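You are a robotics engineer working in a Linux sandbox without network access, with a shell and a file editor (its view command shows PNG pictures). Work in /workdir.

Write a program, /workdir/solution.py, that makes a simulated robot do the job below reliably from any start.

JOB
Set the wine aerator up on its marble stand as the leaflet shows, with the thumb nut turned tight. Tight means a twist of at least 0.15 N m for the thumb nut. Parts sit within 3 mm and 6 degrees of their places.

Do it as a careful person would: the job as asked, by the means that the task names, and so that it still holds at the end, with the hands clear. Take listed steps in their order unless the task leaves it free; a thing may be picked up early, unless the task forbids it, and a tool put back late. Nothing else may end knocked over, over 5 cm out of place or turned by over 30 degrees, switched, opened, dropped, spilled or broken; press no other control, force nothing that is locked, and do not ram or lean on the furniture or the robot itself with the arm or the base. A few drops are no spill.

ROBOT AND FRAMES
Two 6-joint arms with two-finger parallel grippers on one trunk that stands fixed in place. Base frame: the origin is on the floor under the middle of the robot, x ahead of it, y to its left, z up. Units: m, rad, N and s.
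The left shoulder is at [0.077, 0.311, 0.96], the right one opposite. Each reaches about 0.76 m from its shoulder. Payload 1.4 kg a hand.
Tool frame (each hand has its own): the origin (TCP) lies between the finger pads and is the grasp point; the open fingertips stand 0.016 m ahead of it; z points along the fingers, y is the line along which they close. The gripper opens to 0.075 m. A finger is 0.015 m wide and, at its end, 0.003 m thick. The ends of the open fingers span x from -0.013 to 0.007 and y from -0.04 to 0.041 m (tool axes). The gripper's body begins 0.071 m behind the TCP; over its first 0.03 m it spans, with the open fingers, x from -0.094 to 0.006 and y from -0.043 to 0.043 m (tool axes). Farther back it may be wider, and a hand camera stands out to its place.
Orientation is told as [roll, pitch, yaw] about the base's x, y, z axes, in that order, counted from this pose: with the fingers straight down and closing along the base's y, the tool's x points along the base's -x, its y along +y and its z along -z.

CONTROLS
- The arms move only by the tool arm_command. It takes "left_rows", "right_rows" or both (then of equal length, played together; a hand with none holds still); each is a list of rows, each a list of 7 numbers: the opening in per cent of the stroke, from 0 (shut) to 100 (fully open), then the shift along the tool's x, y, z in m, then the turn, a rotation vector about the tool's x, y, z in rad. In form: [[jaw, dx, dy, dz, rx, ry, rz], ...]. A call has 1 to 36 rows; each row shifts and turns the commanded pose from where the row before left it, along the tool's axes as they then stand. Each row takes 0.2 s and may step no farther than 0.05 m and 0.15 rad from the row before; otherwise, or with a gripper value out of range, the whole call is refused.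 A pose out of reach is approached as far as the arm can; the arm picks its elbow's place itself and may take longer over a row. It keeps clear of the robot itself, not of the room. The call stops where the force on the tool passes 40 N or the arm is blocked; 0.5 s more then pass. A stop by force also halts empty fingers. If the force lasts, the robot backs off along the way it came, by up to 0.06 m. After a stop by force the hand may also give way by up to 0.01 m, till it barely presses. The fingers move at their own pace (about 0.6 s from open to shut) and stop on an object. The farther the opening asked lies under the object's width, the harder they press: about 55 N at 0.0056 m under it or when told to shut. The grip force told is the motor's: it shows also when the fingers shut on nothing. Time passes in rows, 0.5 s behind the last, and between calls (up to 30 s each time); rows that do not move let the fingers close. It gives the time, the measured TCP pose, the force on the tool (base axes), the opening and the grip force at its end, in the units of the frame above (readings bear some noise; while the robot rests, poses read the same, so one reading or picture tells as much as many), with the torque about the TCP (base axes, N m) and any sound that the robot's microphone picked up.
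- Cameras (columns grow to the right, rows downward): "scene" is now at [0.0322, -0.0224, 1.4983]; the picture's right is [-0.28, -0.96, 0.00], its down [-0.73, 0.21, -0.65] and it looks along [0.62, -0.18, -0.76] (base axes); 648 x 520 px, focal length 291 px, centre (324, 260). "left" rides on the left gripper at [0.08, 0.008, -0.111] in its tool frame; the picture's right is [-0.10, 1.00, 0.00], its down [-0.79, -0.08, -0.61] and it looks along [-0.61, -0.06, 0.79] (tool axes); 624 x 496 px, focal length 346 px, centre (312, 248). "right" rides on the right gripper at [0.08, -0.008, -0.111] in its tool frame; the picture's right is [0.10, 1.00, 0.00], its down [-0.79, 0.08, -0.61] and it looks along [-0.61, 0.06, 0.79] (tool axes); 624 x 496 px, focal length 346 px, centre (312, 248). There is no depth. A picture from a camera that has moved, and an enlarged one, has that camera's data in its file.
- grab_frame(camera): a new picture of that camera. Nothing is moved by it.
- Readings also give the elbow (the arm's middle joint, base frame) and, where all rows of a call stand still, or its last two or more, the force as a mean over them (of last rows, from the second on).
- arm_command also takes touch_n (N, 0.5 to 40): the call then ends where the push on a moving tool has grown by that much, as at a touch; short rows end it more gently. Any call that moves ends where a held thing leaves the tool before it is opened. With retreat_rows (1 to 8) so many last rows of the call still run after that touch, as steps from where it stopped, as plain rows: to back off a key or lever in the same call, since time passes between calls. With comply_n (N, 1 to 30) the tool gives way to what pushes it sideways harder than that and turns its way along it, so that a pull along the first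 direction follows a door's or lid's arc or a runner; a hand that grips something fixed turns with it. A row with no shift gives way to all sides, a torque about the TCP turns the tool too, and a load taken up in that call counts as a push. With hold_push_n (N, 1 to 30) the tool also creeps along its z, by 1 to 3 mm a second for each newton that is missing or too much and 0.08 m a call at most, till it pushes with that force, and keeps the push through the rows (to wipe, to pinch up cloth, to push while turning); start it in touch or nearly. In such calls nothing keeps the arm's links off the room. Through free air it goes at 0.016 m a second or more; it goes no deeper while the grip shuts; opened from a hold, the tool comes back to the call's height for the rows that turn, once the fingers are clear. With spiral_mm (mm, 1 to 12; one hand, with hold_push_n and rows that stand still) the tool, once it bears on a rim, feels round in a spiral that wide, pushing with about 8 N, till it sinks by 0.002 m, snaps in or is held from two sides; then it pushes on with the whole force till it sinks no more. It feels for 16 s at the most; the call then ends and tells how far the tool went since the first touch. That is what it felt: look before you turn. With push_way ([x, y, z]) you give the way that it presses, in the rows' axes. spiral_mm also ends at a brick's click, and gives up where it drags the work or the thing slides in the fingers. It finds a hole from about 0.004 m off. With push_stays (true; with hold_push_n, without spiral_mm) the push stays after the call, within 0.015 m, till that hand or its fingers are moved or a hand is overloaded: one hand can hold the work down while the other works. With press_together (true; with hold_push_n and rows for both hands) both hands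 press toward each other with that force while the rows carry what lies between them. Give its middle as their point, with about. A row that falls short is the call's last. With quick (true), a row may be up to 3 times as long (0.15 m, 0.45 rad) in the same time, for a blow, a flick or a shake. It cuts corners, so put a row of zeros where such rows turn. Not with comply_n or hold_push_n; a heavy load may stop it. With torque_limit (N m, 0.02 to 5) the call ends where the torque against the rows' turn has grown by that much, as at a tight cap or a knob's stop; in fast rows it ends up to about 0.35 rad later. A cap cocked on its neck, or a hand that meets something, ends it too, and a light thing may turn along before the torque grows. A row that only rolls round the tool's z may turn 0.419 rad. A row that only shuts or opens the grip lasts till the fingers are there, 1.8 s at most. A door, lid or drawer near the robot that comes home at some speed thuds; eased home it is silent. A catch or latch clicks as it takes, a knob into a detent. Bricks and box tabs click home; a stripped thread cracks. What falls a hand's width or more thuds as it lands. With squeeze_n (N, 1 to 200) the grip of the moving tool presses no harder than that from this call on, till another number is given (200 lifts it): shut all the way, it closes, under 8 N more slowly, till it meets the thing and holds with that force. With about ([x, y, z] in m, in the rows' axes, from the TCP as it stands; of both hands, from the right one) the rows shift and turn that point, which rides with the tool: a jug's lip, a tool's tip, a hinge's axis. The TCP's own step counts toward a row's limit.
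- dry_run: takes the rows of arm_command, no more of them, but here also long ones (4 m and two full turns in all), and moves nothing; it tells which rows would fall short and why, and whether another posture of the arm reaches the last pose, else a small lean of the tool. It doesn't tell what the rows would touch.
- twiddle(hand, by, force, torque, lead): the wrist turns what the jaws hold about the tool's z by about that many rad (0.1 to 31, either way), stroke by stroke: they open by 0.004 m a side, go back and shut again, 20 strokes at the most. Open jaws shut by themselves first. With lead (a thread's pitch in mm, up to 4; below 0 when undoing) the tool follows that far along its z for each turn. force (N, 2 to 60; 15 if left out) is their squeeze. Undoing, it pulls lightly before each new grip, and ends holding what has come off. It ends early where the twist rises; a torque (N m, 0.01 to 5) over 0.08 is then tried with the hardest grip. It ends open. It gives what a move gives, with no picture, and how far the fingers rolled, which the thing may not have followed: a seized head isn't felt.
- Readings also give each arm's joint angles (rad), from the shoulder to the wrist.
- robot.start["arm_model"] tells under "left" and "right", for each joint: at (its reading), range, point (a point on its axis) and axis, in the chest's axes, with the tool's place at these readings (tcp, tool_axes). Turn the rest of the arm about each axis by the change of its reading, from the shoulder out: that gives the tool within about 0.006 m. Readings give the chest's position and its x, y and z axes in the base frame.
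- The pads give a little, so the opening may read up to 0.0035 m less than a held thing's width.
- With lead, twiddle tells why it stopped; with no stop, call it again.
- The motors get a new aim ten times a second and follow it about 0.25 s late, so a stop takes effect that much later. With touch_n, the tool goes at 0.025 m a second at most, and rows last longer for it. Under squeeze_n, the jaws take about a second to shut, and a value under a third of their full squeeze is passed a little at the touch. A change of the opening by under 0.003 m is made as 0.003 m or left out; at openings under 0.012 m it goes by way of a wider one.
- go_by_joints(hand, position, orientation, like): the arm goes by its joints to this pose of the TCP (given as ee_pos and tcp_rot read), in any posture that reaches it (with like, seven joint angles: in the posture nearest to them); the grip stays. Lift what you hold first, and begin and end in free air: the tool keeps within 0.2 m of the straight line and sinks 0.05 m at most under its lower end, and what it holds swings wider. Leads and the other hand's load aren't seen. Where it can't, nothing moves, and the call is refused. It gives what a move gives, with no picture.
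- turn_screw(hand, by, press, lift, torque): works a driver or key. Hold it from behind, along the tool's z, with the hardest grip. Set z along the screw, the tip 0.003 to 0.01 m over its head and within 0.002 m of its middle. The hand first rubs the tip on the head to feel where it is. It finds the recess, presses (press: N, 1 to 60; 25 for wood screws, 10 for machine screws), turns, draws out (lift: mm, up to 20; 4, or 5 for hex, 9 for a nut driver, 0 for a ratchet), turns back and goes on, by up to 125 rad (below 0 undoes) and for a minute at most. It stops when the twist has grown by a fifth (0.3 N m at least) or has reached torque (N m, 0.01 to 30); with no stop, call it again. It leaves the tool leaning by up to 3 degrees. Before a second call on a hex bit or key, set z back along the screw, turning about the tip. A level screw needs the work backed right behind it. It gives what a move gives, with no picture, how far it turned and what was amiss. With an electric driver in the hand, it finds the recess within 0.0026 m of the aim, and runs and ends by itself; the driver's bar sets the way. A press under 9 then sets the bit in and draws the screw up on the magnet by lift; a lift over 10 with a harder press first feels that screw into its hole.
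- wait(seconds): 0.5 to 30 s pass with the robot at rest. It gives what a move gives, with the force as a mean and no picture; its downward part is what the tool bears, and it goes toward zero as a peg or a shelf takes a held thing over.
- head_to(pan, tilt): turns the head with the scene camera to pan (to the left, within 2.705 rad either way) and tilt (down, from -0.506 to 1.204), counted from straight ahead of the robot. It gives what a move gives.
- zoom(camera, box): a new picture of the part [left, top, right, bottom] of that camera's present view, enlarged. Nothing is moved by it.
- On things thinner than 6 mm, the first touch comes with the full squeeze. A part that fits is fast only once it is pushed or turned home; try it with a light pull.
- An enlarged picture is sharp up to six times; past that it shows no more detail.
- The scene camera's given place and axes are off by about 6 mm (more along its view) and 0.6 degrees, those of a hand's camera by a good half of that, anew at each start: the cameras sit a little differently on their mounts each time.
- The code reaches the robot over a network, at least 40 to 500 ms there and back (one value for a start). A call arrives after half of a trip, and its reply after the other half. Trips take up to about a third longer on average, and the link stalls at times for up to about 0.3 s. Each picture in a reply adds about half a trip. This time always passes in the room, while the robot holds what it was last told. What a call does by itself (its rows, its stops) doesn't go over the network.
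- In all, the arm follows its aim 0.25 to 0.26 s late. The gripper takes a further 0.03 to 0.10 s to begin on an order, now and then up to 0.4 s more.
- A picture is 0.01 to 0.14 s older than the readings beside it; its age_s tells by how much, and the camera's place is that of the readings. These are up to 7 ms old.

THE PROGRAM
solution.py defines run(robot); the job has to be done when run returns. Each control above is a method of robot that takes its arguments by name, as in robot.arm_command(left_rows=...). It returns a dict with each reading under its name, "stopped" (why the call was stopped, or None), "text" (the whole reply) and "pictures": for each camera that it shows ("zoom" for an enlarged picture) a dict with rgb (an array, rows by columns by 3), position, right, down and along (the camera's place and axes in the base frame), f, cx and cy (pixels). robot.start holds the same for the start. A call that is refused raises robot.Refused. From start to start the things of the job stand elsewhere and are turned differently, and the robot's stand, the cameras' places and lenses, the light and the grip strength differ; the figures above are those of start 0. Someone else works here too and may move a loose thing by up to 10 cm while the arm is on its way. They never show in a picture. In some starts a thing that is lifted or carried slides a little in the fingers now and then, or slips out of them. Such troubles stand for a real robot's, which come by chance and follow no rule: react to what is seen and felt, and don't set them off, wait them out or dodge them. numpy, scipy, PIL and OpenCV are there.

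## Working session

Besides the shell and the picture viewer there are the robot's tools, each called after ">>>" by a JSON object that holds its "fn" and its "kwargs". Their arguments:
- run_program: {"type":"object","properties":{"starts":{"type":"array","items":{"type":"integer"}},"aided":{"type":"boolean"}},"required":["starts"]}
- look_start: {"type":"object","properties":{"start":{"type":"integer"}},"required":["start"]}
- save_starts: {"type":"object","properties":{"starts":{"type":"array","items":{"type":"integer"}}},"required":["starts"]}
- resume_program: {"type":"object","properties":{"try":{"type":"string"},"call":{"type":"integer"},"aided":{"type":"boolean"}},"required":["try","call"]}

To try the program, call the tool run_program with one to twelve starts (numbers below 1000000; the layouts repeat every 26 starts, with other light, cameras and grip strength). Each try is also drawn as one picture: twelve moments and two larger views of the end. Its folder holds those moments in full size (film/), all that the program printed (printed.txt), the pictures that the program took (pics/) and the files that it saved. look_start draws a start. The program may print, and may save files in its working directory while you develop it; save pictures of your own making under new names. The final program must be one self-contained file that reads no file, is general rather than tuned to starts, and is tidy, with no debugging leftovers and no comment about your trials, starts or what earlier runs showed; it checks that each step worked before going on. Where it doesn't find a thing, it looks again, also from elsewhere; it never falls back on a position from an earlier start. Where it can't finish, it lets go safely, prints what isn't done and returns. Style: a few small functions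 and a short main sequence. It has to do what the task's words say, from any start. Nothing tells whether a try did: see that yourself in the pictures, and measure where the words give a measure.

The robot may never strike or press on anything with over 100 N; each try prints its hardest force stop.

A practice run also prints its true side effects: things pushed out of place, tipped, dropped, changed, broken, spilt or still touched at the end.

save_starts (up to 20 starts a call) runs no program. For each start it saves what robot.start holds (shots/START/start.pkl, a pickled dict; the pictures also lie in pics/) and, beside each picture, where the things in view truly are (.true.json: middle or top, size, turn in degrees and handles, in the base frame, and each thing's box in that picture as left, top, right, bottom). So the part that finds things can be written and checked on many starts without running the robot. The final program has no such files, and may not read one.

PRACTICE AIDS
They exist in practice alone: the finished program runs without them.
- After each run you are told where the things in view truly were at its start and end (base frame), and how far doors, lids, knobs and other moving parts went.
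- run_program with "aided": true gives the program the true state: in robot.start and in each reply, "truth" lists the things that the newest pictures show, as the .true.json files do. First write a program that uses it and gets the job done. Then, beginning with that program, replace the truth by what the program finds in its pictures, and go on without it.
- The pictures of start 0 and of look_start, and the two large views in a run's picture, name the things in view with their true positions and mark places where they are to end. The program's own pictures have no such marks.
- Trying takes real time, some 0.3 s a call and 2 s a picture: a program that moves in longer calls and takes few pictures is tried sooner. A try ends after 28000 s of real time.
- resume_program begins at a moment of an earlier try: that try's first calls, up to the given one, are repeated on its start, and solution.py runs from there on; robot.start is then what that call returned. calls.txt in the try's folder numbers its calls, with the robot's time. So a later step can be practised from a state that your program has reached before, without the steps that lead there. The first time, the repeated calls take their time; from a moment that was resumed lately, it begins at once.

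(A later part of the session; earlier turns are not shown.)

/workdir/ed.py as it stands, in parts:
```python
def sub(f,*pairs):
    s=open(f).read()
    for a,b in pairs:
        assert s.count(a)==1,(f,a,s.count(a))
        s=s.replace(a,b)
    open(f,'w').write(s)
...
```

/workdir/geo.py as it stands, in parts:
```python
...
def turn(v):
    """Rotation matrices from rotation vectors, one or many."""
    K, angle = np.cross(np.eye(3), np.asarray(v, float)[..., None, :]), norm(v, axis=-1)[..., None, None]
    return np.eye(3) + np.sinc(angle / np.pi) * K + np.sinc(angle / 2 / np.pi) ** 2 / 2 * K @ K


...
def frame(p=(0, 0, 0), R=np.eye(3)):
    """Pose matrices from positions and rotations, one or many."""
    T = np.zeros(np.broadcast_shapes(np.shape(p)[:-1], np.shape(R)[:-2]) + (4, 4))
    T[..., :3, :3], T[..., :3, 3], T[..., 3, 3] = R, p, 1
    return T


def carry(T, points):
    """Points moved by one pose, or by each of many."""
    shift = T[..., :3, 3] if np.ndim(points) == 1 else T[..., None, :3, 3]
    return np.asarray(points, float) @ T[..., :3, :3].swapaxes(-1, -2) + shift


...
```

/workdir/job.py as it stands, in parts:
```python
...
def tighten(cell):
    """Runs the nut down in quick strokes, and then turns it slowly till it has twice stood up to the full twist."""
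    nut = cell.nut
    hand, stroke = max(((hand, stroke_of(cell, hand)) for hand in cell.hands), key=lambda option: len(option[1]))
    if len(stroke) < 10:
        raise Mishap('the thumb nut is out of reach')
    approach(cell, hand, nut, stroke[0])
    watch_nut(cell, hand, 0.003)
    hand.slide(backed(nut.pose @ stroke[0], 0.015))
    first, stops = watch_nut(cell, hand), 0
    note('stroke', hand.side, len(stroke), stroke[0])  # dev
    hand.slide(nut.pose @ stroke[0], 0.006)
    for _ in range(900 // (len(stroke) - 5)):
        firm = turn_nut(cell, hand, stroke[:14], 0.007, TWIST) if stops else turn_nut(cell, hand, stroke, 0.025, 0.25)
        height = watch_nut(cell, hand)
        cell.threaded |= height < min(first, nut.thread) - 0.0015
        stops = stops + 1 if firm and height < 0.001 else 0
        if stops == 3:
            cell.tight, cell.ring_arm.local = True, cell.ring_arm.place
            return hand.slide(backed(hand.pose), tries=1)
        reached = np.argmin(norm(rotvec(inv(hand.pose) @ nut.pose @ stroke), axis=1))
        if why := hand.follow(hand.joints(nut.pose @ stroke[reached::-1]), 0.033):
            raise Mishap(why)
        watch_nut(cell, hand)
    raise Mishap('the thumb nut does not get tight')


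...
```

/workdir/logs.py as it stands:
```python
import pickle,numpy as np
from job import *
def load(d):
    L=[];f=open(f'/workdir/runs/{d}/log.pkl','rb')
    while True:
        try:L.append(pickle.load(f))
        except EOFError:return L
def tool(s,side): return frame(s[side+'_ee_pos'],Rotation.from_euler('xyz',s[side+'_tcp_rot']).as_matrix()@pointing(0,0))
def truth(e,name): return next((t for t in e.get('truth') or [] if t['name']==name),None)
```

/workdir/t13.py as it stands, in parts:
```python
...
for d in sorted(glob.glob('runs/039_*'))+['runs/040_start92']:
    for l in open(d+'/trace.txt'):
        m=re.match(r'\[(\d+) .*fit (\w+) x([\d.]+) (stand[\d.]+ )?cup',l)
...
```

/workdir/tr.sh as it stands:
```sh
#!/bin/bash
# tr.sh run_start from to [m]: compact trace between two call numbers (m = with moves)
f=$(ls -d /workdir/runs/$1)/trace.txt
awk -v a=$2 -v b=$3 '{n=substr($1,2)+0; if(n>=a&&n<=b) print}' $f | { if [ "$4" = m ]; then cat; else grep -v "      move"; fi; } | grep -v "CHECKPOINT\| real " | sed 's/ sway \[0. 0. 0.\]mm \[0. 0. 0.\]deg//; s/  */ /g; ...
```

```bash
cd /workdir && ./tr.sh 042_start77 111 165 m | cut -c1-150; cat strokes.py | head -40; python - <<'E'
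import pickle
f=open('/workdir/runs/042_start77/log.pkl','rb'); last=None
try:
    while 1:
        e=pickle.load(f)
        for t in e.get('truth') or []:
            if t['name']=='marble aerator stand':
                k=(t['centre'],t['yaw'],t['tilt'])
                if k!=last: print(e['n'],k,end='; ')
                last=k
except EOFError: pass
E
```

```text
[111] fit scene x6.0 sieve0.93 
[111] vs truth: stand [7. -8. 1.] cup[-1 0 0] arm[0 -1 0] nut[0 0 1] aerator[1 -1 -2] sieve[-1 -1 0]
[111] way 0.01011 [0.096 0.0401] 1
[112] move right 17 d [-304.6 12.9 154.2]mm [-54.8 -25.1 -98.]deg F [-4. -0.2 -2.3] T [-0.06 0. -0.05] gap 0.0496 
[113] fit right x3.0 stand0.82 arm0.75 nut0.90 sway [-0.6 0.4 -0.]mm [-0.3 0.2 -0.]deg 
[113] seat thumb nut [-0.1 -0.1 6.9]mm [0.1 0. 0.]deg
[114] move right 4 d [-3. 4.6 41.9]mm [-1.1 -0.8 -0.7]deg F [5.2 0.6 1.3] T [0.02 0. -0.01] gap 0.0496 
[115] fit right x3.0 stand0.84 arm0.82 nut0.82 sway [0.6 -0.3 0.2]mm [-0.1 0. -0.1]deg 
[115] seat thumb nut [-0.1 0. 7.]mm [0. -0. 0.]deg
[115] stroke right 26 p[3.8 4.7 19.5] yaw51.4 tilt126.0
[116] move right 3 d [-2. 0.6 13.6]mm [0.6 -0.1 -0.3]deg F [9. 1.4 2.7] T [-0.02 0.06 0.05] gap 0.0496 
[117] move right 2 d [0.3 0.4 -1.4]mm [8.1 0.3 5.9]deg F [8.4 2.7 2.7] T [-0.08 -0.01 -0.03] gap 0.0496 
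[118] move right 2 d [-1.9 2. -0.7]mm [7.8 0.1 5.8]deg F [6.7 2.5 1.9] T [0. 0.04 0.06] gap 0.0496 
[119] move right 1 d [0. 0. 0.]mm [0. 0. 0.]deg F [-5.4 -1.9 -1.] T [0.11 -0.15 -0.02] gap 0.0264 
[120] move right 19 d [8.6 14.8 7.8]mm [84.4 1. 63.3]deg F [-5.1 -8.1 0.1] T [0.04 -0.03 0.09] gap 0.0264 
[121] move right 1 d [0. 0. 0.]mm [0. 0. 0.]deg F [1.8 4.8 1.8] T [-0.05 0.07 0.08] gap 0.0394 
[122] fit right x3.0 stand0.91 arm0.90 nut0.92 sway [0.6 -0.4 -0.2]mm [-0.1 0.1 0.1]deg 
[122] seat thumb nut [-0. -0.3 6.8]mm [-0.1 -0. 0.]deg
[123] move right 17 d [-6.2 -18.1 -4.2]mm [-100. -1.2 -74.4]deg F [-9.5 -1.2 -3.6] T [-0.05 0. -0.05] gap 0.0394 
[124] fit right x3.0 stand0.90 arm0.89 nut0.89 sway [-2. 1.4 1.1]mm [-0.1 0.1 0.2]deg 
[124] seat thumb nut [-0.1 -0. 6.9]mm [0. 0. -0.]deg
[125] move right 2 d [0.5 1.6 -1.6]mm [7.3 0.2 5.9]deg F [6.8 1.1 1.8] T [0.03 0.08 0.06] gap 0.0394 
[126] move right 2 d [-1.6 0.8 -2.7]mm [8.8 0.3 5.7]deg F [6.9 2.2 2.2] T [0. 0.05 0.01] gap 0.0394 
[127] move right 1 d [0. 0. 0.]mm [0. 0. 0.]deg F [6.2 2.2 1.8] T [0. 0.13 0.07] gap 0.0264 
[128] TRUE marble aerator stand [0.426, -0.04, 0.88] -> [0.425, -0.034, 0.88] yaw -135 tilt 1
[128] TRUE drip cup [0.41, -0.059, 0.798] -> [0.408, -0.052, 0.799] yaw -15 tilt 1
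[128] TRUE ring arm [0.429, -0.036, 0.968] -> [0.429, -0.031, 0.968] yaw -135 tilt 2
[128] TRUE thumb nut [0.458, -0.002, 0.995] -> [0.461, 0.0, 0.995] yaw 81 tilt 1
[128] move right 19 d [8.2 14.2 8.2]mm [84.6 1.2 62.8]deg F [-7.6 -5.5 0.1] T [-0.03 0.03 0.1] gap 0.0264 
[129] move right 1 d [0. 0. 0.]mm [0. 0. 0.]deg F [-2.1 -0.9 0.5] T [0.04 0.06 0.08] gap 0.0394 
[130] fit right x3.0 stand0.74 arm0.55 nut0.88 sway [0.7 -4.2 -0.1]mm [-0.4 0.2 -0.2]deg MISSED
[131] fit right x2.2 stand0.83 arm0.80 nut0.87 sway [0.5 -2. -0.2]mm [-0.2 0.1 -0.]deg 
[131] seat thumb nut [0. -0. 6.4]mm [-0.3 0.3 -0.]deg
[132] move right 17 d [-1.9 -16.3 -5.7]mm [-99.5 -1.1 -74.2]deg F [-4. 0. -1.3] T [-0.04 -0.06 -0.07] gap 0.0394 
[133] fit right x3.0 stand0.91 arm0.87 nut0.92 sway [-1.5 0.9 0.5]mm [-0.1 0. 0.2]deg 
[133] seat thumb nut [-0. 0. 6.5]mm [-0. 0.1 -0.]deg
[134] move right 2 d [-3. 0.3 -0.9]mm [6.8 -0.3 6.]deg F [8.2 0.9 1.6] T [0.04 0.07 0.03] gap 0.0394 
[135] move right 2 d [-2.1 0.9 -2.4]mm [9.1 0.2 5.6]deg F [4.5 0.9 1.] T [0.01 0.05 0.08] gap 0.0394 
[136] move right 1 d [0. 0. 0.]mm [0. 0. 0.]deg F [3.6 0.8 0.3] T [0.04 -0.02 0.03] gap 0.027 
[137] TRUE drip cup [0.407, -0.051, 0.798] -> [0.405, -0.046, 0.798] yaw -18 tilt 0
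[137] move right 19 d [8.6 14.6 8.7]mm [84.2 1. 62.9]deg F [-6.2 -5.7 0.7] T [-0.22 0.14 0.09] gap 0.027 
[138] move right 1 d [0. 0. 0.]mm [0. 0. 0.]deg F [-3.7 -4.9 -2.2] T [0.04 0.1 0.06] gap 0.04 
[139] fit right x3.0 stand0.80 arm0.70 nut0.89 sway [0.6 -2.9 -0.7]mm [-0.1 0.3 -0.1]deg 
[139] seat thumb nut [-0. -0.3 6.2]mm [-0.2 0.1 0.]deg
[140] move right 17 d [-4.5 -18.3 -5.5]mm [-99.9 -1. -74.7]deg F [-8. -1.3 -1.9] T [-0.08 -0.01 -0.05] gap 0.04 
[141] fit right x3.0 stand0.83 arm0.71 nut0.94 sway [-0.5 0.2 0.2]mm [-0. -0.3 0.3]deg 
[141] seat thumb nut [0.1 0. 6.1]mm [0. -0. -0.]deg
[142] move right 2 d [-3.8 2.6 0.8]mm [7.1 0.1 6.2]deg F [7.2 1.6 3.1] T [0.04 0.02 0.05] gap 0.04 
[143] move right 2 d [-1.2 1.3 -1.3]mm [8.6 0. 5.8]deg F [6.9 1.8 1.6] T [-0.01 0.05 0.07] gap 0.04 
[144] move right 1 d [0. 0. 0.]mm [0. 0. 0.]deg F [0.5 -1. -0.3] T [0.06 -0.16 0.09] gap 0.0264 
[145] move right 19 d [8.7 14.9 8.6]mm [84.3 0.5 63.1]deg F [-6.1 -7.6 -0.7] T [-0.24 0.11 0.08] gap 0.0264 
[146] move right 1 d [0. 0. 0.]mm [0. 0. 0.]deg F [-2.2 -1.3 -1.5] T [-0.03 0.04 0.05] gap 0.0394 
[147] fit right x3.0 stand0.83 arm0.75 nut0.91 sway [0.5 -0. -1.1]mm [0.2 0. 0.]deg 
[147] seat thumb nut [-0.1 -0.3 5.9]mm [-0.2 0.1 0.]deg
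[148] move right 17 d [-7. -19.1 -5.3]mm [-99.9 -0.8 -74.7]deg F [-10.9 -1.2 -3.1] T [-0.01 -0.06 -0.08] gap 0.0394 
[149] fit right x3.0 stand0.79 arm0.74 nut0.82 sway [-0.8 0.2 0.8]mm [0.1 -0. 0.1]deg 
[149] seat thumb nut [0.1 0. 5.7]mm [-0. -0.1 -0.]deg
[150] move right 2 d [0.2 3.3 0.8]mm [7.1 0.2 6.2]deg F [-3.1 -1.5 -2.7] T [0.06 -0.04 0.03] gap 0.0394 
[151] move right 2 d [-3.9 -0.7 -2.1]mm [8.7 0.1 5.4]deg F [5.1 1.1 2.1] T [0. 0.06 0.04] gap 0.0394 
[152] move right 1 d [0. 0. 0.]mm [0. 0. 0.]deg F [-3.5 -2.5 0.7] T [0.04 -0.06 0.04] gap 0.0267 
[153] TRUE marble aerator stand [0.423, -0.029, 0.88] -> [0.423, -0.024, 0.88] yaw -142 tilt 0
[153] TRUE drip cup [0.405, -0.045, 0.798] -> [0.403, -0.039, 0.798] yaw -22 tilt 0
[153] TRUE ring arm [0.427, -0.025, 0.968] -> [0.427, -0.021, 0.968] yaw -142 tilt 2
[153] TRUE thumb nut [0.461, 0.004, 0.994] -> [0.463, 0.007, 0.994] yaw 129 tilt 0
[153] move right 19 d [11.8 15.7 9.3]mm [84.5 0.9 63.1]deg F [-6.9 -6.4 3.5] T [-0.24 0.13 0.05] gap 0.0264 
[154] move right 1 d [0. 0. 0.]mm [0. 0. 0.]deg F [-3.5 -6.2 -2.5] T [-0.03 -0.04 0.01] gap 0.0394 
[155] fit right x3.0 stand0.75 arm0.56 nut0.93 sway [0. -2.4 0.1]mm [-0.1 -0. -0.1]deg MISSED
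[156] fit right x2.2 stand0.88 arm0.84 nut0.90 sway [0.2 -0.9 -0.1]mm [-0. 0. 0.1]deg 
[156] seat thumb nut [0.1 -0.1 5.5]mm [-0.4 0.3 0.]deg
[157] move right 17 d [-4.8 -17.3 -6.7]mm [-99.7 0.6 -74.3]deg F [-9.1 -1.8 -4.2] T [-0.06 -0.07 -0.09] gap 0.0394 
[158] fit right x3.0 stand0.87 arm0.79 nut0.94 sway [-1.1 -0. -0.2]mm [-0.2 0.1 0.1]deg 
[158] seat thumb nut [0.1 0.1 5.4]mm [0. 0. -0.]deg
[159] move right 2 d [-4.5 0.7 -0.9]mm [7.8 0.1 5.3]deg F [8.8 1.8 2.] T [0.02 0.06 0.06] gap 0.0394 
[160] move right 2 d [-2. -0.2 -1.3]mm [8.7 0.1 5.7]deg F [7.8 2.9 1.6] T [0. 0.06 0.08] gap 0.0394 
[161] move right 1 d [0. 0. 0.]mm [0. 0. 0.]deg F [1.1 0.6 0.6] T [0.08 -0.01 0.06] gap 0.027 
[162] move right 19 d [6.3 14.9 7.]mm [84.7 0.8 63.2]deg F [-3.7 -4.9 0.6] T [0.09 0.01 0.02] gap 0.0267 
[163] move right 1 d [0. 0. 0.]mm [0. 0. 0.]deg F [-4.3 -6.9 -2.3] T [-0.02 0.13 0.04] gap 0.0397 
[164] fit right x3.0 stand0.87 arm0.82 nut0.88 sway [0.5 0.5 -0.4]mm [0.4 -0.2 0.]deg 
[164] seat thumb nut [0.1 -0.1 5.1]mm [-0.2 0.1 0.]deg
[165] move right 17 d [-4. -20.3 -1.7]mm [-100.3 -1.1 -75.1]deg F [-3.4 -0.7 -0.7] T [-0.08 -0.01 -0.07] gap 0.0397 
from logs import *
import sys,glob
np.set_printoptions(precision=1,suppress=True)
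for d in sorted(glob.glob(f'/workdir/runs/{sys.argv[1]}_start*')):
    d=d.split('/')[-1];L=load(d);E=[];B=[];S=[];n=0
    for k,e in enumerate(L):
        if e['call']=='arm_command' and 'torque_limit' in e['args'] and not e['stopped']:
            side='left' if 'left_rows' in e['args'] else 'right'
            def err(k):
                T=tool(L[k-1]['state'],side)
                for r in L[k]['args'][side+'_rows']: T=T@frame(r[1:4],turn(r[4:]))
                return offset(T,tool(L[k]['state'],side))*np.repeat([1000,57.3],3)
            E.append(err(k)); n=len(e['args'][side+'_rows'])
            j=next((j for j in range(k+2,len(L)) if L[j]['call']=='arm_command'),None)
            if j: B.append(err(j))
            a,b=truth(L[k-1],'marble aerator stand'),truth(L[k+1],'marble aerator stand')
            if a and b: S.append(norm(np.subtract(a['centre'],b['centre']))*1000)
    if E: print(d[4:],side,n,len(E),'fwd',np.mean(E,0),'sd',np.std(E,0)[:3],'back',np.mean(B,0)[:3],'stand',np.round(S).astype(int).sum())
0 ([0.425, -0.04, 0.88], -131.0, 0); 120 ([0.426, -0.04, 0.88], -131.0, 0); 128 ([0.425, -0.034, 0.88], -135.0, 1); 129 ([0.424, -0.034, 0.88], -135.0, 0); 136 ([0.424, -0.033, 0.88], -135.0, 0); 137 ([0.424, -0.03, 0.88], -138.0, 0); 138 ([0.423, -0.029, 0.88], -138.0, 0); 152 ([0.423, -0.029, 0.88], -139.0, 0); 153 ([0.423, -0.024, 0.88], -142.0, 0); 169 ([0.423, -0.023, 0.88], -142.0, 0); 178 ([0.424, -0.023, 0.88], -142.0, 0); 209 ([0.424, -0.023, 0.88], -143.0, 0); 217 ([0.424, -0.022, 0.88], -143.0, 0); 242 ([0.425, -0.022, 0.88], -143.0, 0); 265 ([0.425, -0.021, 0.88], -143.0, 0); 298 ([0.425, -0.021, 0.88], -144.0, 0); 
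```

```bash
cd /workdir && export OPENBLAS_NUM_THREADS=1; for r in 038 039 042; do python strokes.py $r; done 2>&1 | sed 's/  */ /g; s/\[ /[/g' | cut -c1-170; cat logs.py | head -30
```

```text
start25 left 18 21 fwd [0.1 1.1 0.9 0.2 -0.2 0.1] sd [0.4 0.8 1.2] back [0.4 -3.6 1. ] stand 0
start48 left 20 19 fwd [-0.6 0.1 1.1 -0.1 0.2 0.2] sd [0.4 0.9 2. ] back [1.1 -1.4 -0.6] stand 3
start50 left 20 19 fwd [0.2 1.3 0.5 0.2 -0.4 0.1] sd [0.4 0.9 1.6] back [0. -2.4 0.7] stand 3
start66 left 16 24 fwd [0.3 1.3 0.6 0.4 -0.2 0. ] sd [0.3 0.8 1.5] back [0.4 -2.9 1.9] stand 2
start73 left 17 22 fwd [0.1 0.4 0.5 0.3 -0.1 0. ] sd [0.4 0.5 1. ] back [0.1 -2.1 2.2] stand 3
start92 left 16 24 fwd [-0.2 0.2 1.2 -0. -0.2 0.2] sd [0.5 0.7 1.3] back [1.1 -3.1 0.9] stand 5
start93 left 20 19 fwd [1.1 0.7 0.4 0.1 -0.2 0.3] sd [0.4 0.8 1.3] back [-0.8 -1.6 0.3] stand 6
start96 left 15 27 fwd [0.2 -0.2 1.1 0.1 0.1 0.4] sd [0.6 0.6 1.3] back [0.4 -1.4 1.7] stand 2
start40 left 16 24 fwd [0.6 1.3 0.2 0.5 -0.1 0.2] sd [0.4 0.8 1.6] back [-0. -3.2 1.7] stand 4
start42 left 18 22 fwd [0.6 1.3 0.2 0.4 -0. 0.4] sd [0.4 0.9 1.6] back [-0.2 -2.4 1. ] stand 2
start44 left 15 27 fwd [-0.3 0.3 1. 0.3 0.1 0.2] sd [0.3 0.7 1.3] back [1.1 -2.1 1.7] stand 5
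start47 left 17 22 fwd [0.5 -0.5 0.6 0. -0.1 -0.1] sd [0.3 0.7 1.3] back [-0.3 -1.2 1.2] stand 1
start51 left 18 21 fwd [0.4 0.8 0.5 0.3 -0.2 0.2] sd [0.4 0.9 1. ] back [-0.2 -3.1 1. ] stand 3
start66 left 16 24 fwd [0.4 1.4 0.5 0.4 -0.2 0.1] sd [0.5 1. 1.4] back [0. -3.1 1.6] stand 3
start96 left 14 27 fwd [0.1 -0. 0.9 0.1 0.1 0.5] sd [0.5 0.7 1.3] back [0.4 -1.3 2.1] stand 3
start27 left 20 19 fwd [0.4 1.4 0.8 0.3 -0. 0.4] sd [0.3 1. 2.1] back [-0. -1.7 -0.7] stand 4
start31 left 18 21 fwd [-0.3 0.7 1. 0.3 0. 0.1] sd [0.4 0.8 1.8] back [0.1 -2.2 0.9] stand 4
start35 left 18 21 fwd [-0.2 1.2 0.2 0.3 0. 0.4] sd [0.3 1. 1.4] back [0.6 -2.7 1.5] stand 4
start45 left 20 19 fwd [0.1 0.8 0.7 0.3 -0.1 0.3] sd [0.2 0.9 1.5] back [0.8 -2.8 -0.3] stand 2
start46 left 20 19 fwd [0.8 1.6 0.1 0.3 -0.2 0.4] sd [0.4 0.7 1.6] back [-0.7 -2.5 0.7] stand 4
start74 left 20 19 fwd [0. 0.2 0.4 0.2 0.1 0.4] sd [0.3 0.6 1.4] back [-0.1 -1.5 0. ] stand 2
start77 right 19 20 fwd [-1. 0.7 1.4 -0. 0.3 0.5] sd [0.7 0.7 1.8] back [2.4 -0.5 1.5] stand 18
start92 left 16 24 fwd [-0. 0.5 0.5 0.2 -0.2 0.1] sd [0.4 0.5 1.3] back [0.9 -3.6 1.8] stand 4
import pickle,numpy as np
from job import *
def load(d):
    L=[];f=open(f'/workdir/runs/{d}/log.pkl','rb')
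    while True:
        try:L.append(pickle.load(f))
        except EOFError:return L
def tool(s,side): return frame(s[side+'_ee_pos'],Rotation.from_euler('xyz',s[side+'_tcp_rot']).as_matrix()@pointing(0,0))
def truth(e,name): return next((t for t in e.get('truth') or [] if t['name']==name),None)
```

```bash
cd /workdir && export OPENBLAS_NUM_THREADS=1; cat > t15.py <<'E'
"""dev: per stroke: tool (as read) relative to where it gripped, and the stand's true walk"""
from logs import *
import sys
np.set_printoptions(precision=1,suppress=True,linewidth=200)
L=load(sys.argv[1])
for k,e in enumerate(L):
    if e['call']=='arm_command' and 'torque_limit' in e['args'] and not e['stopped']:
        side='left' if 'left_rows' in e['args'] else 'right'
        T=tool(L[k-1]['state'],side); pad=np.array([-0.002,0,0.006]); p0=carry(T,pad)
        for r in e['args'][side+'_rows']: T=T@frame(r[1:4],turn(r[4:]))
        P=lambda j:carry(tool(L[j]['state'],side),pad)*1000
        a,b=truth(L[k-3],'marble aerator stand'),truth(L[k+1],'marble aerator stand')
        print(k,'grip',P(k-1)-P(k-2),'cmd',(carry(T,pad)-p0)*1000,'got',P(k)-P(k-1),'open',P(k+1)-P(k),'stand',np.subtract(b['centre'],a['centre'])[:2]*1000,b['yaw']-a['yaw'])
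E
python t15.py 042_start77 | sed 's/  */ /g; s/\[ /[/g'
```

```text
120 grip [0.4 -0.3 0.2] cmd [-1.4 4. -11.5] got [-2.3 4. -7.6] open [-0. 0.2 -3.4] stand [1. 0.] 0.0
128 grip [-1.8 0.4 -0.3] cmd [-0.5 4.8 -11.4] got [-0.2 7.9 -7.4] open [1.7 -2.4 -0.4] stand [-2. 6.] -4.0
137 grip [-1.8 -0.5 -0.1] cmd [-0.9 5.3 -12. ] got [-1.8 7.6 -7.8] open [1.9 -0.7 -2.2] stand [-1. 5.] -3.0
145 grip [-0.5 -0.1 -0.5] cmd [-1.2 5.5 -12. ] got [-2.9 5.5 -8.3] open [1.4 0.2 -3.4] stand [0. 0.] 0.0
153 grip [-1.4 0.1 2.6] cmd [-2.2 4.8 -15. ] got [-0.9 5.8 -8.9] open [0.8 -1.3 -5.6] stand [0. 5.] -4.0
162 grip [-2. 0.1 -0.4] cmd [-1.7 5.9 -9. ] got [-3.1 5.9 -8.8] open [0.9 1. 0.7] stand [0. 0.] 0.0
170 grip [-1.3 0.3 0.1] cmd [-1.5 5.6 -9.2] got [-3.2 6.3 -8.8] open [2.3 0.9 0.7] stand [0. 1.] 0.0
178 grip [-2.3 0.7 0. ] cmd [-2. 4.4 -9.6] got [-2.5 4.4 -8.9] open [0.9 -0.9 0.1] stand [1. 0.] 0.0
186 grip [-1.3 -0.4 -0.7] cmd [-2.5 5.2 -9.2] got [-3.3 5.4 -8.3] open [1.9 1.1 0.3] stand [0. 0.] 0.0
194 grip [-1.7 0.8 -0.1] cmd [-1.5 5.1 -9. ] got [-3.3 6. -8.6] open [2.8 -2. 0.6] stand [0. 0.] 0.0
202 grip [-2.1 0.3 -0.1] cmd [-2.1 5.3 -9.4] got [-3.2 6. -8.6] open [1.3 0.3 -0.5] stand [0. 0.] 0.0
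210 grip [-1.9 1. -0.7] cmd [-2.3 4.8 -9.3] got [-3.3 5.3 -8.7] open [2. 0.6 -1.8] stand [0. 0.] -1.0
218 grip [-1.1 0.2 -0.3] cmd [-2.3 5.4 -8.8] got [-3.3 6.1 -8.6] open [1.8 -0.1 0.3] stand [0. 1.] 0.0
226 grip [-2.6 0.6 -0.8] cmd [-1.7 5.3 -8.7] got [-3. 6.2 -8.9] open [3.4 0.1 1. ] stand [0. 0.] 0.0
234 grip [-2.6 0.5 0.1] cmd [-2.1 4.7 -8.7] got [-2.6 5.2 -8.8] open [1.9 -0.5 0.3] stand [0. 0.] 0.0
242 grip [-1.2 0.6 -1. ] cmd [-1.9 5.1 -9.1] got [-3.4 6.1 -8.3] open [1.7 0.1 -0.7] stand [1. 0.] 0.0
250 grip [-1.7 0.1 -0.2] cmd [-2.6 6. -8.9] got [-3.7 6.5 -8.7] open [1.5 1. 0.9] stand [0. 0.] 0.0
258 grip [-1.8 1. -0.5] cmd [-2. 4.8 -8.8] got [-2.7 5.4 -8.9] open [1.8 -1.3 1.3] stand [0. 0.] 0.0
266 grip [-1.7 -0. -0.8] cmd [-2.6 5.1 -9.3] got [-3.8 6. -8.3] open [1.8 -0.1 -0.1] stand [0. 1.] 0.0
274 grip [-2.4 0.5 -0.4] cmd [-1.5 5.8 -9. ] got [-3. 6.7 -9.1] open [3.4 -0.6 -0.9] stand [0. 0.] 0.0
```

```bash
cd /workdir && export OPENBLAS_NUM_THREADS=1; cat > t16.py <<'E'
"""dev: measured nut heights after the first strokes, and the stand's true walk in each"""
from logs import *
import sys,glob,re
for d in sorted(sum([glob.glob(f'/workdir/runs/{a}_start*') for a in sys.argv[1:]],[])):
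    H={int(m[1]):float(m[2].split()[2]) for l in open(d+'/trace.txt') if (m:=re.match(r'\[(\d+) .*seat thumb nut \[(.*?)\]mm',l))}
    L=load(d.split('/')[-1]); K=[k for k,e in enumerate(L) if e['call']=='arm_command' and 'torque_limit' in e['args']]
    if not K: continue
    h=lambda k:H[min(j for j in H if j>k)]
    w=lambda k:round(norm(np.subtract(truth(L[k+1],'marble aerator stand')['centre'],truth(L[k-3],'marble aerator stand')['centre']))*1000)
    print(d[14:],H[max(j for j in H if j<K[0])],[h(k) for k in K[:6]],[w(k) for k in K[:6]],sum(w(k) for k in K[6:]))
E
python t16.py 035 038 039 042
```

```text
035_start14 7.1 [6.8, 6.5, 6.2, 6.0, 5.7, 5.3] [0, 0, 0, 0, 1, 0] 3
035_start19 7.3 [6.9, 6.5, 6.2, 5.8, 5.4, 5.1] [1, 1, 0, 0, 0, 0] 2
035_start45 7.2 [6.7, 6.4, 6.1, 5.7, 5.3, 5.0] [1, 1, 0, 0, 0, 1] 2
035_start7 7.2 [6.9, 6.7, 6.5, 6.2, 5.9, 5.6] [0, 1, 0, 0, 0, 0] 1
038_start25 7.2 [6.9, 6.6, 6.3, 5.9, 5.6, 5.2] [0, 1, 0, 0, 0, 1] 3
038_start48 7.2 [6.8, 6.5, 6.2, 5.8, 5.4, 5.0] [0, 0, 1, 0, 0, 0] 2
038_start50 7.3 [6.9, 6.5, 6.1, 5.8, 5.4, 5.0] [0, 1, 0, 0, 0, 1] 1
038_start66 7.1 [6.8, 6.5, 6.3, 6.0, 5.7, 5.3] [0, 0, 0, 0, 1, 0] 1
038_start73 7.2 [6.9, 6.6, 6.3, 6.0, 5.6, 5.3] [1, 0, 0, 0, 0, 0] 4
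038_start92 7.1 [6.8, 6.6, 6.2, 5.9, 5.7, 5.4] [1, 0, 0, 1, 0, 0] 3
038_start93 7.1 [6.8, 6.4, 6.0, 5.7, 5.3, 5.0] [1, 1, 0, 1, 1, 0] 3
038_start96 7.2 [7.0, 6.8, 6.4, 6.2, 5.9, 5.6] [0, 0, 0, 0, 0, 1] 1
039_start40 7.2 [6.9, 6.6, 6.3, 6.0, 5.7, 5.4] [0, 0, 1, 0, 1, 0] 4
039_start42 7.2 [6.9, 6.6, 6.3, 5.9, 5.6, 5.2] [0, 1, 0, 0, 0, 0] 1
039_start44 7.3 [7.0, 6.7, 6.5, 6.1, 5.9, 5.6] [0, 0, 1, 0, 0, 1] 3
039_start47 7.3 [6.8, 6.6, 6.2, 5.9, 5.6, 5.2] [0, 0, 0, 0, 1, 0] 1
039_start51 7.1 [6.8, 6.6, 6.3, 5.9, 5.6, 5.3] [0, 1, 0, 0, 1, 0] 4
039_start66 7.1 [6.8, 6.5, 6.2, 5.9, 5.6, 5.3] [1, 1, 0, 0, 0, 1] 0
039_start96 7.3 [7.1, 6.7, 6.4, 6.2, 5.9, 5.6] [0, 0, 1, 0, 0, 0] 2
042_start27 7.2 [6.9, 6.4, 6.1, 5.7, 5.3, 4.9] [0, 0, 1, 0, 1, 0] 2
042_start31 7.2 [6.8, 6.6, 6.2, 5.9, 5.6, 5.2] [0, 0, 1, 1, 0, 0] 2
042_start35 6.7 [6.6, 6.3, 6.2, 5.9, 5.6, 5.2] [0, 0, 0, 0, 0, 1] 3
042_start45 7.2 [6.8, 6.5, 6.1, 5.7, 5.4, 5.0] [1, 0, 0, 1, 0, 0] 2
042_start46 6.9 [6.8, 6.5, 6.1, 5.7, 5.3, 5.0] [0, 1, 0, 0, 0, 0] 2
042_start74 6.9 [6.7, 6.5, 6.1, 5.7, 5.4, 5.0] [0, 0, 0, 0, 1, 0] 1
042_start77 7.0 [6.8, 6.4, 6.2, 5.9, 5.5, 5.1] [1, 6, 5, 0, 5, 0] 5
042_start92 7.1 [6.8, 6.5, 6.2, 5.9, 5.6, 5.3] [0, 1, 0, 1, 0, 0] 2
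```

```bash
cd /workdir && python - <<'E'
from ed import sub
sub('job.py',("min(first, nut.thread) - 0.0015","min(first, nut.thread) - 0.0006"))
E
python build.py && python lint.py; mkdir -p old/v43 && cp geo.py parts.py arms.py seeing.py cell.py job.py doc.txt solution.py old/v43/; cat doc.txt; awk 'length>125' solution.py | wc -l; python -c "
import solution"
```

```text
1421 lines
once: []
dev: ['def in_the_open(cell, part, view, found):', '        fits = {part: best_fit(part, [f for item in found[part].items() for f in in_the_open(cell, part, *item)], cell.seen)']
longest 131 lines 1421
"""Sets a wine aerator up on its stand: drip cup, ring arm, thumb nut (turned tight), aerator, sieve.

Things are found and measured by fitting the edges of their shapes to the pictures. The head finds them; the hand's
camera guides each grasp and each insertion. Every step is checked, and one that failed is tried again.
"""
3
```

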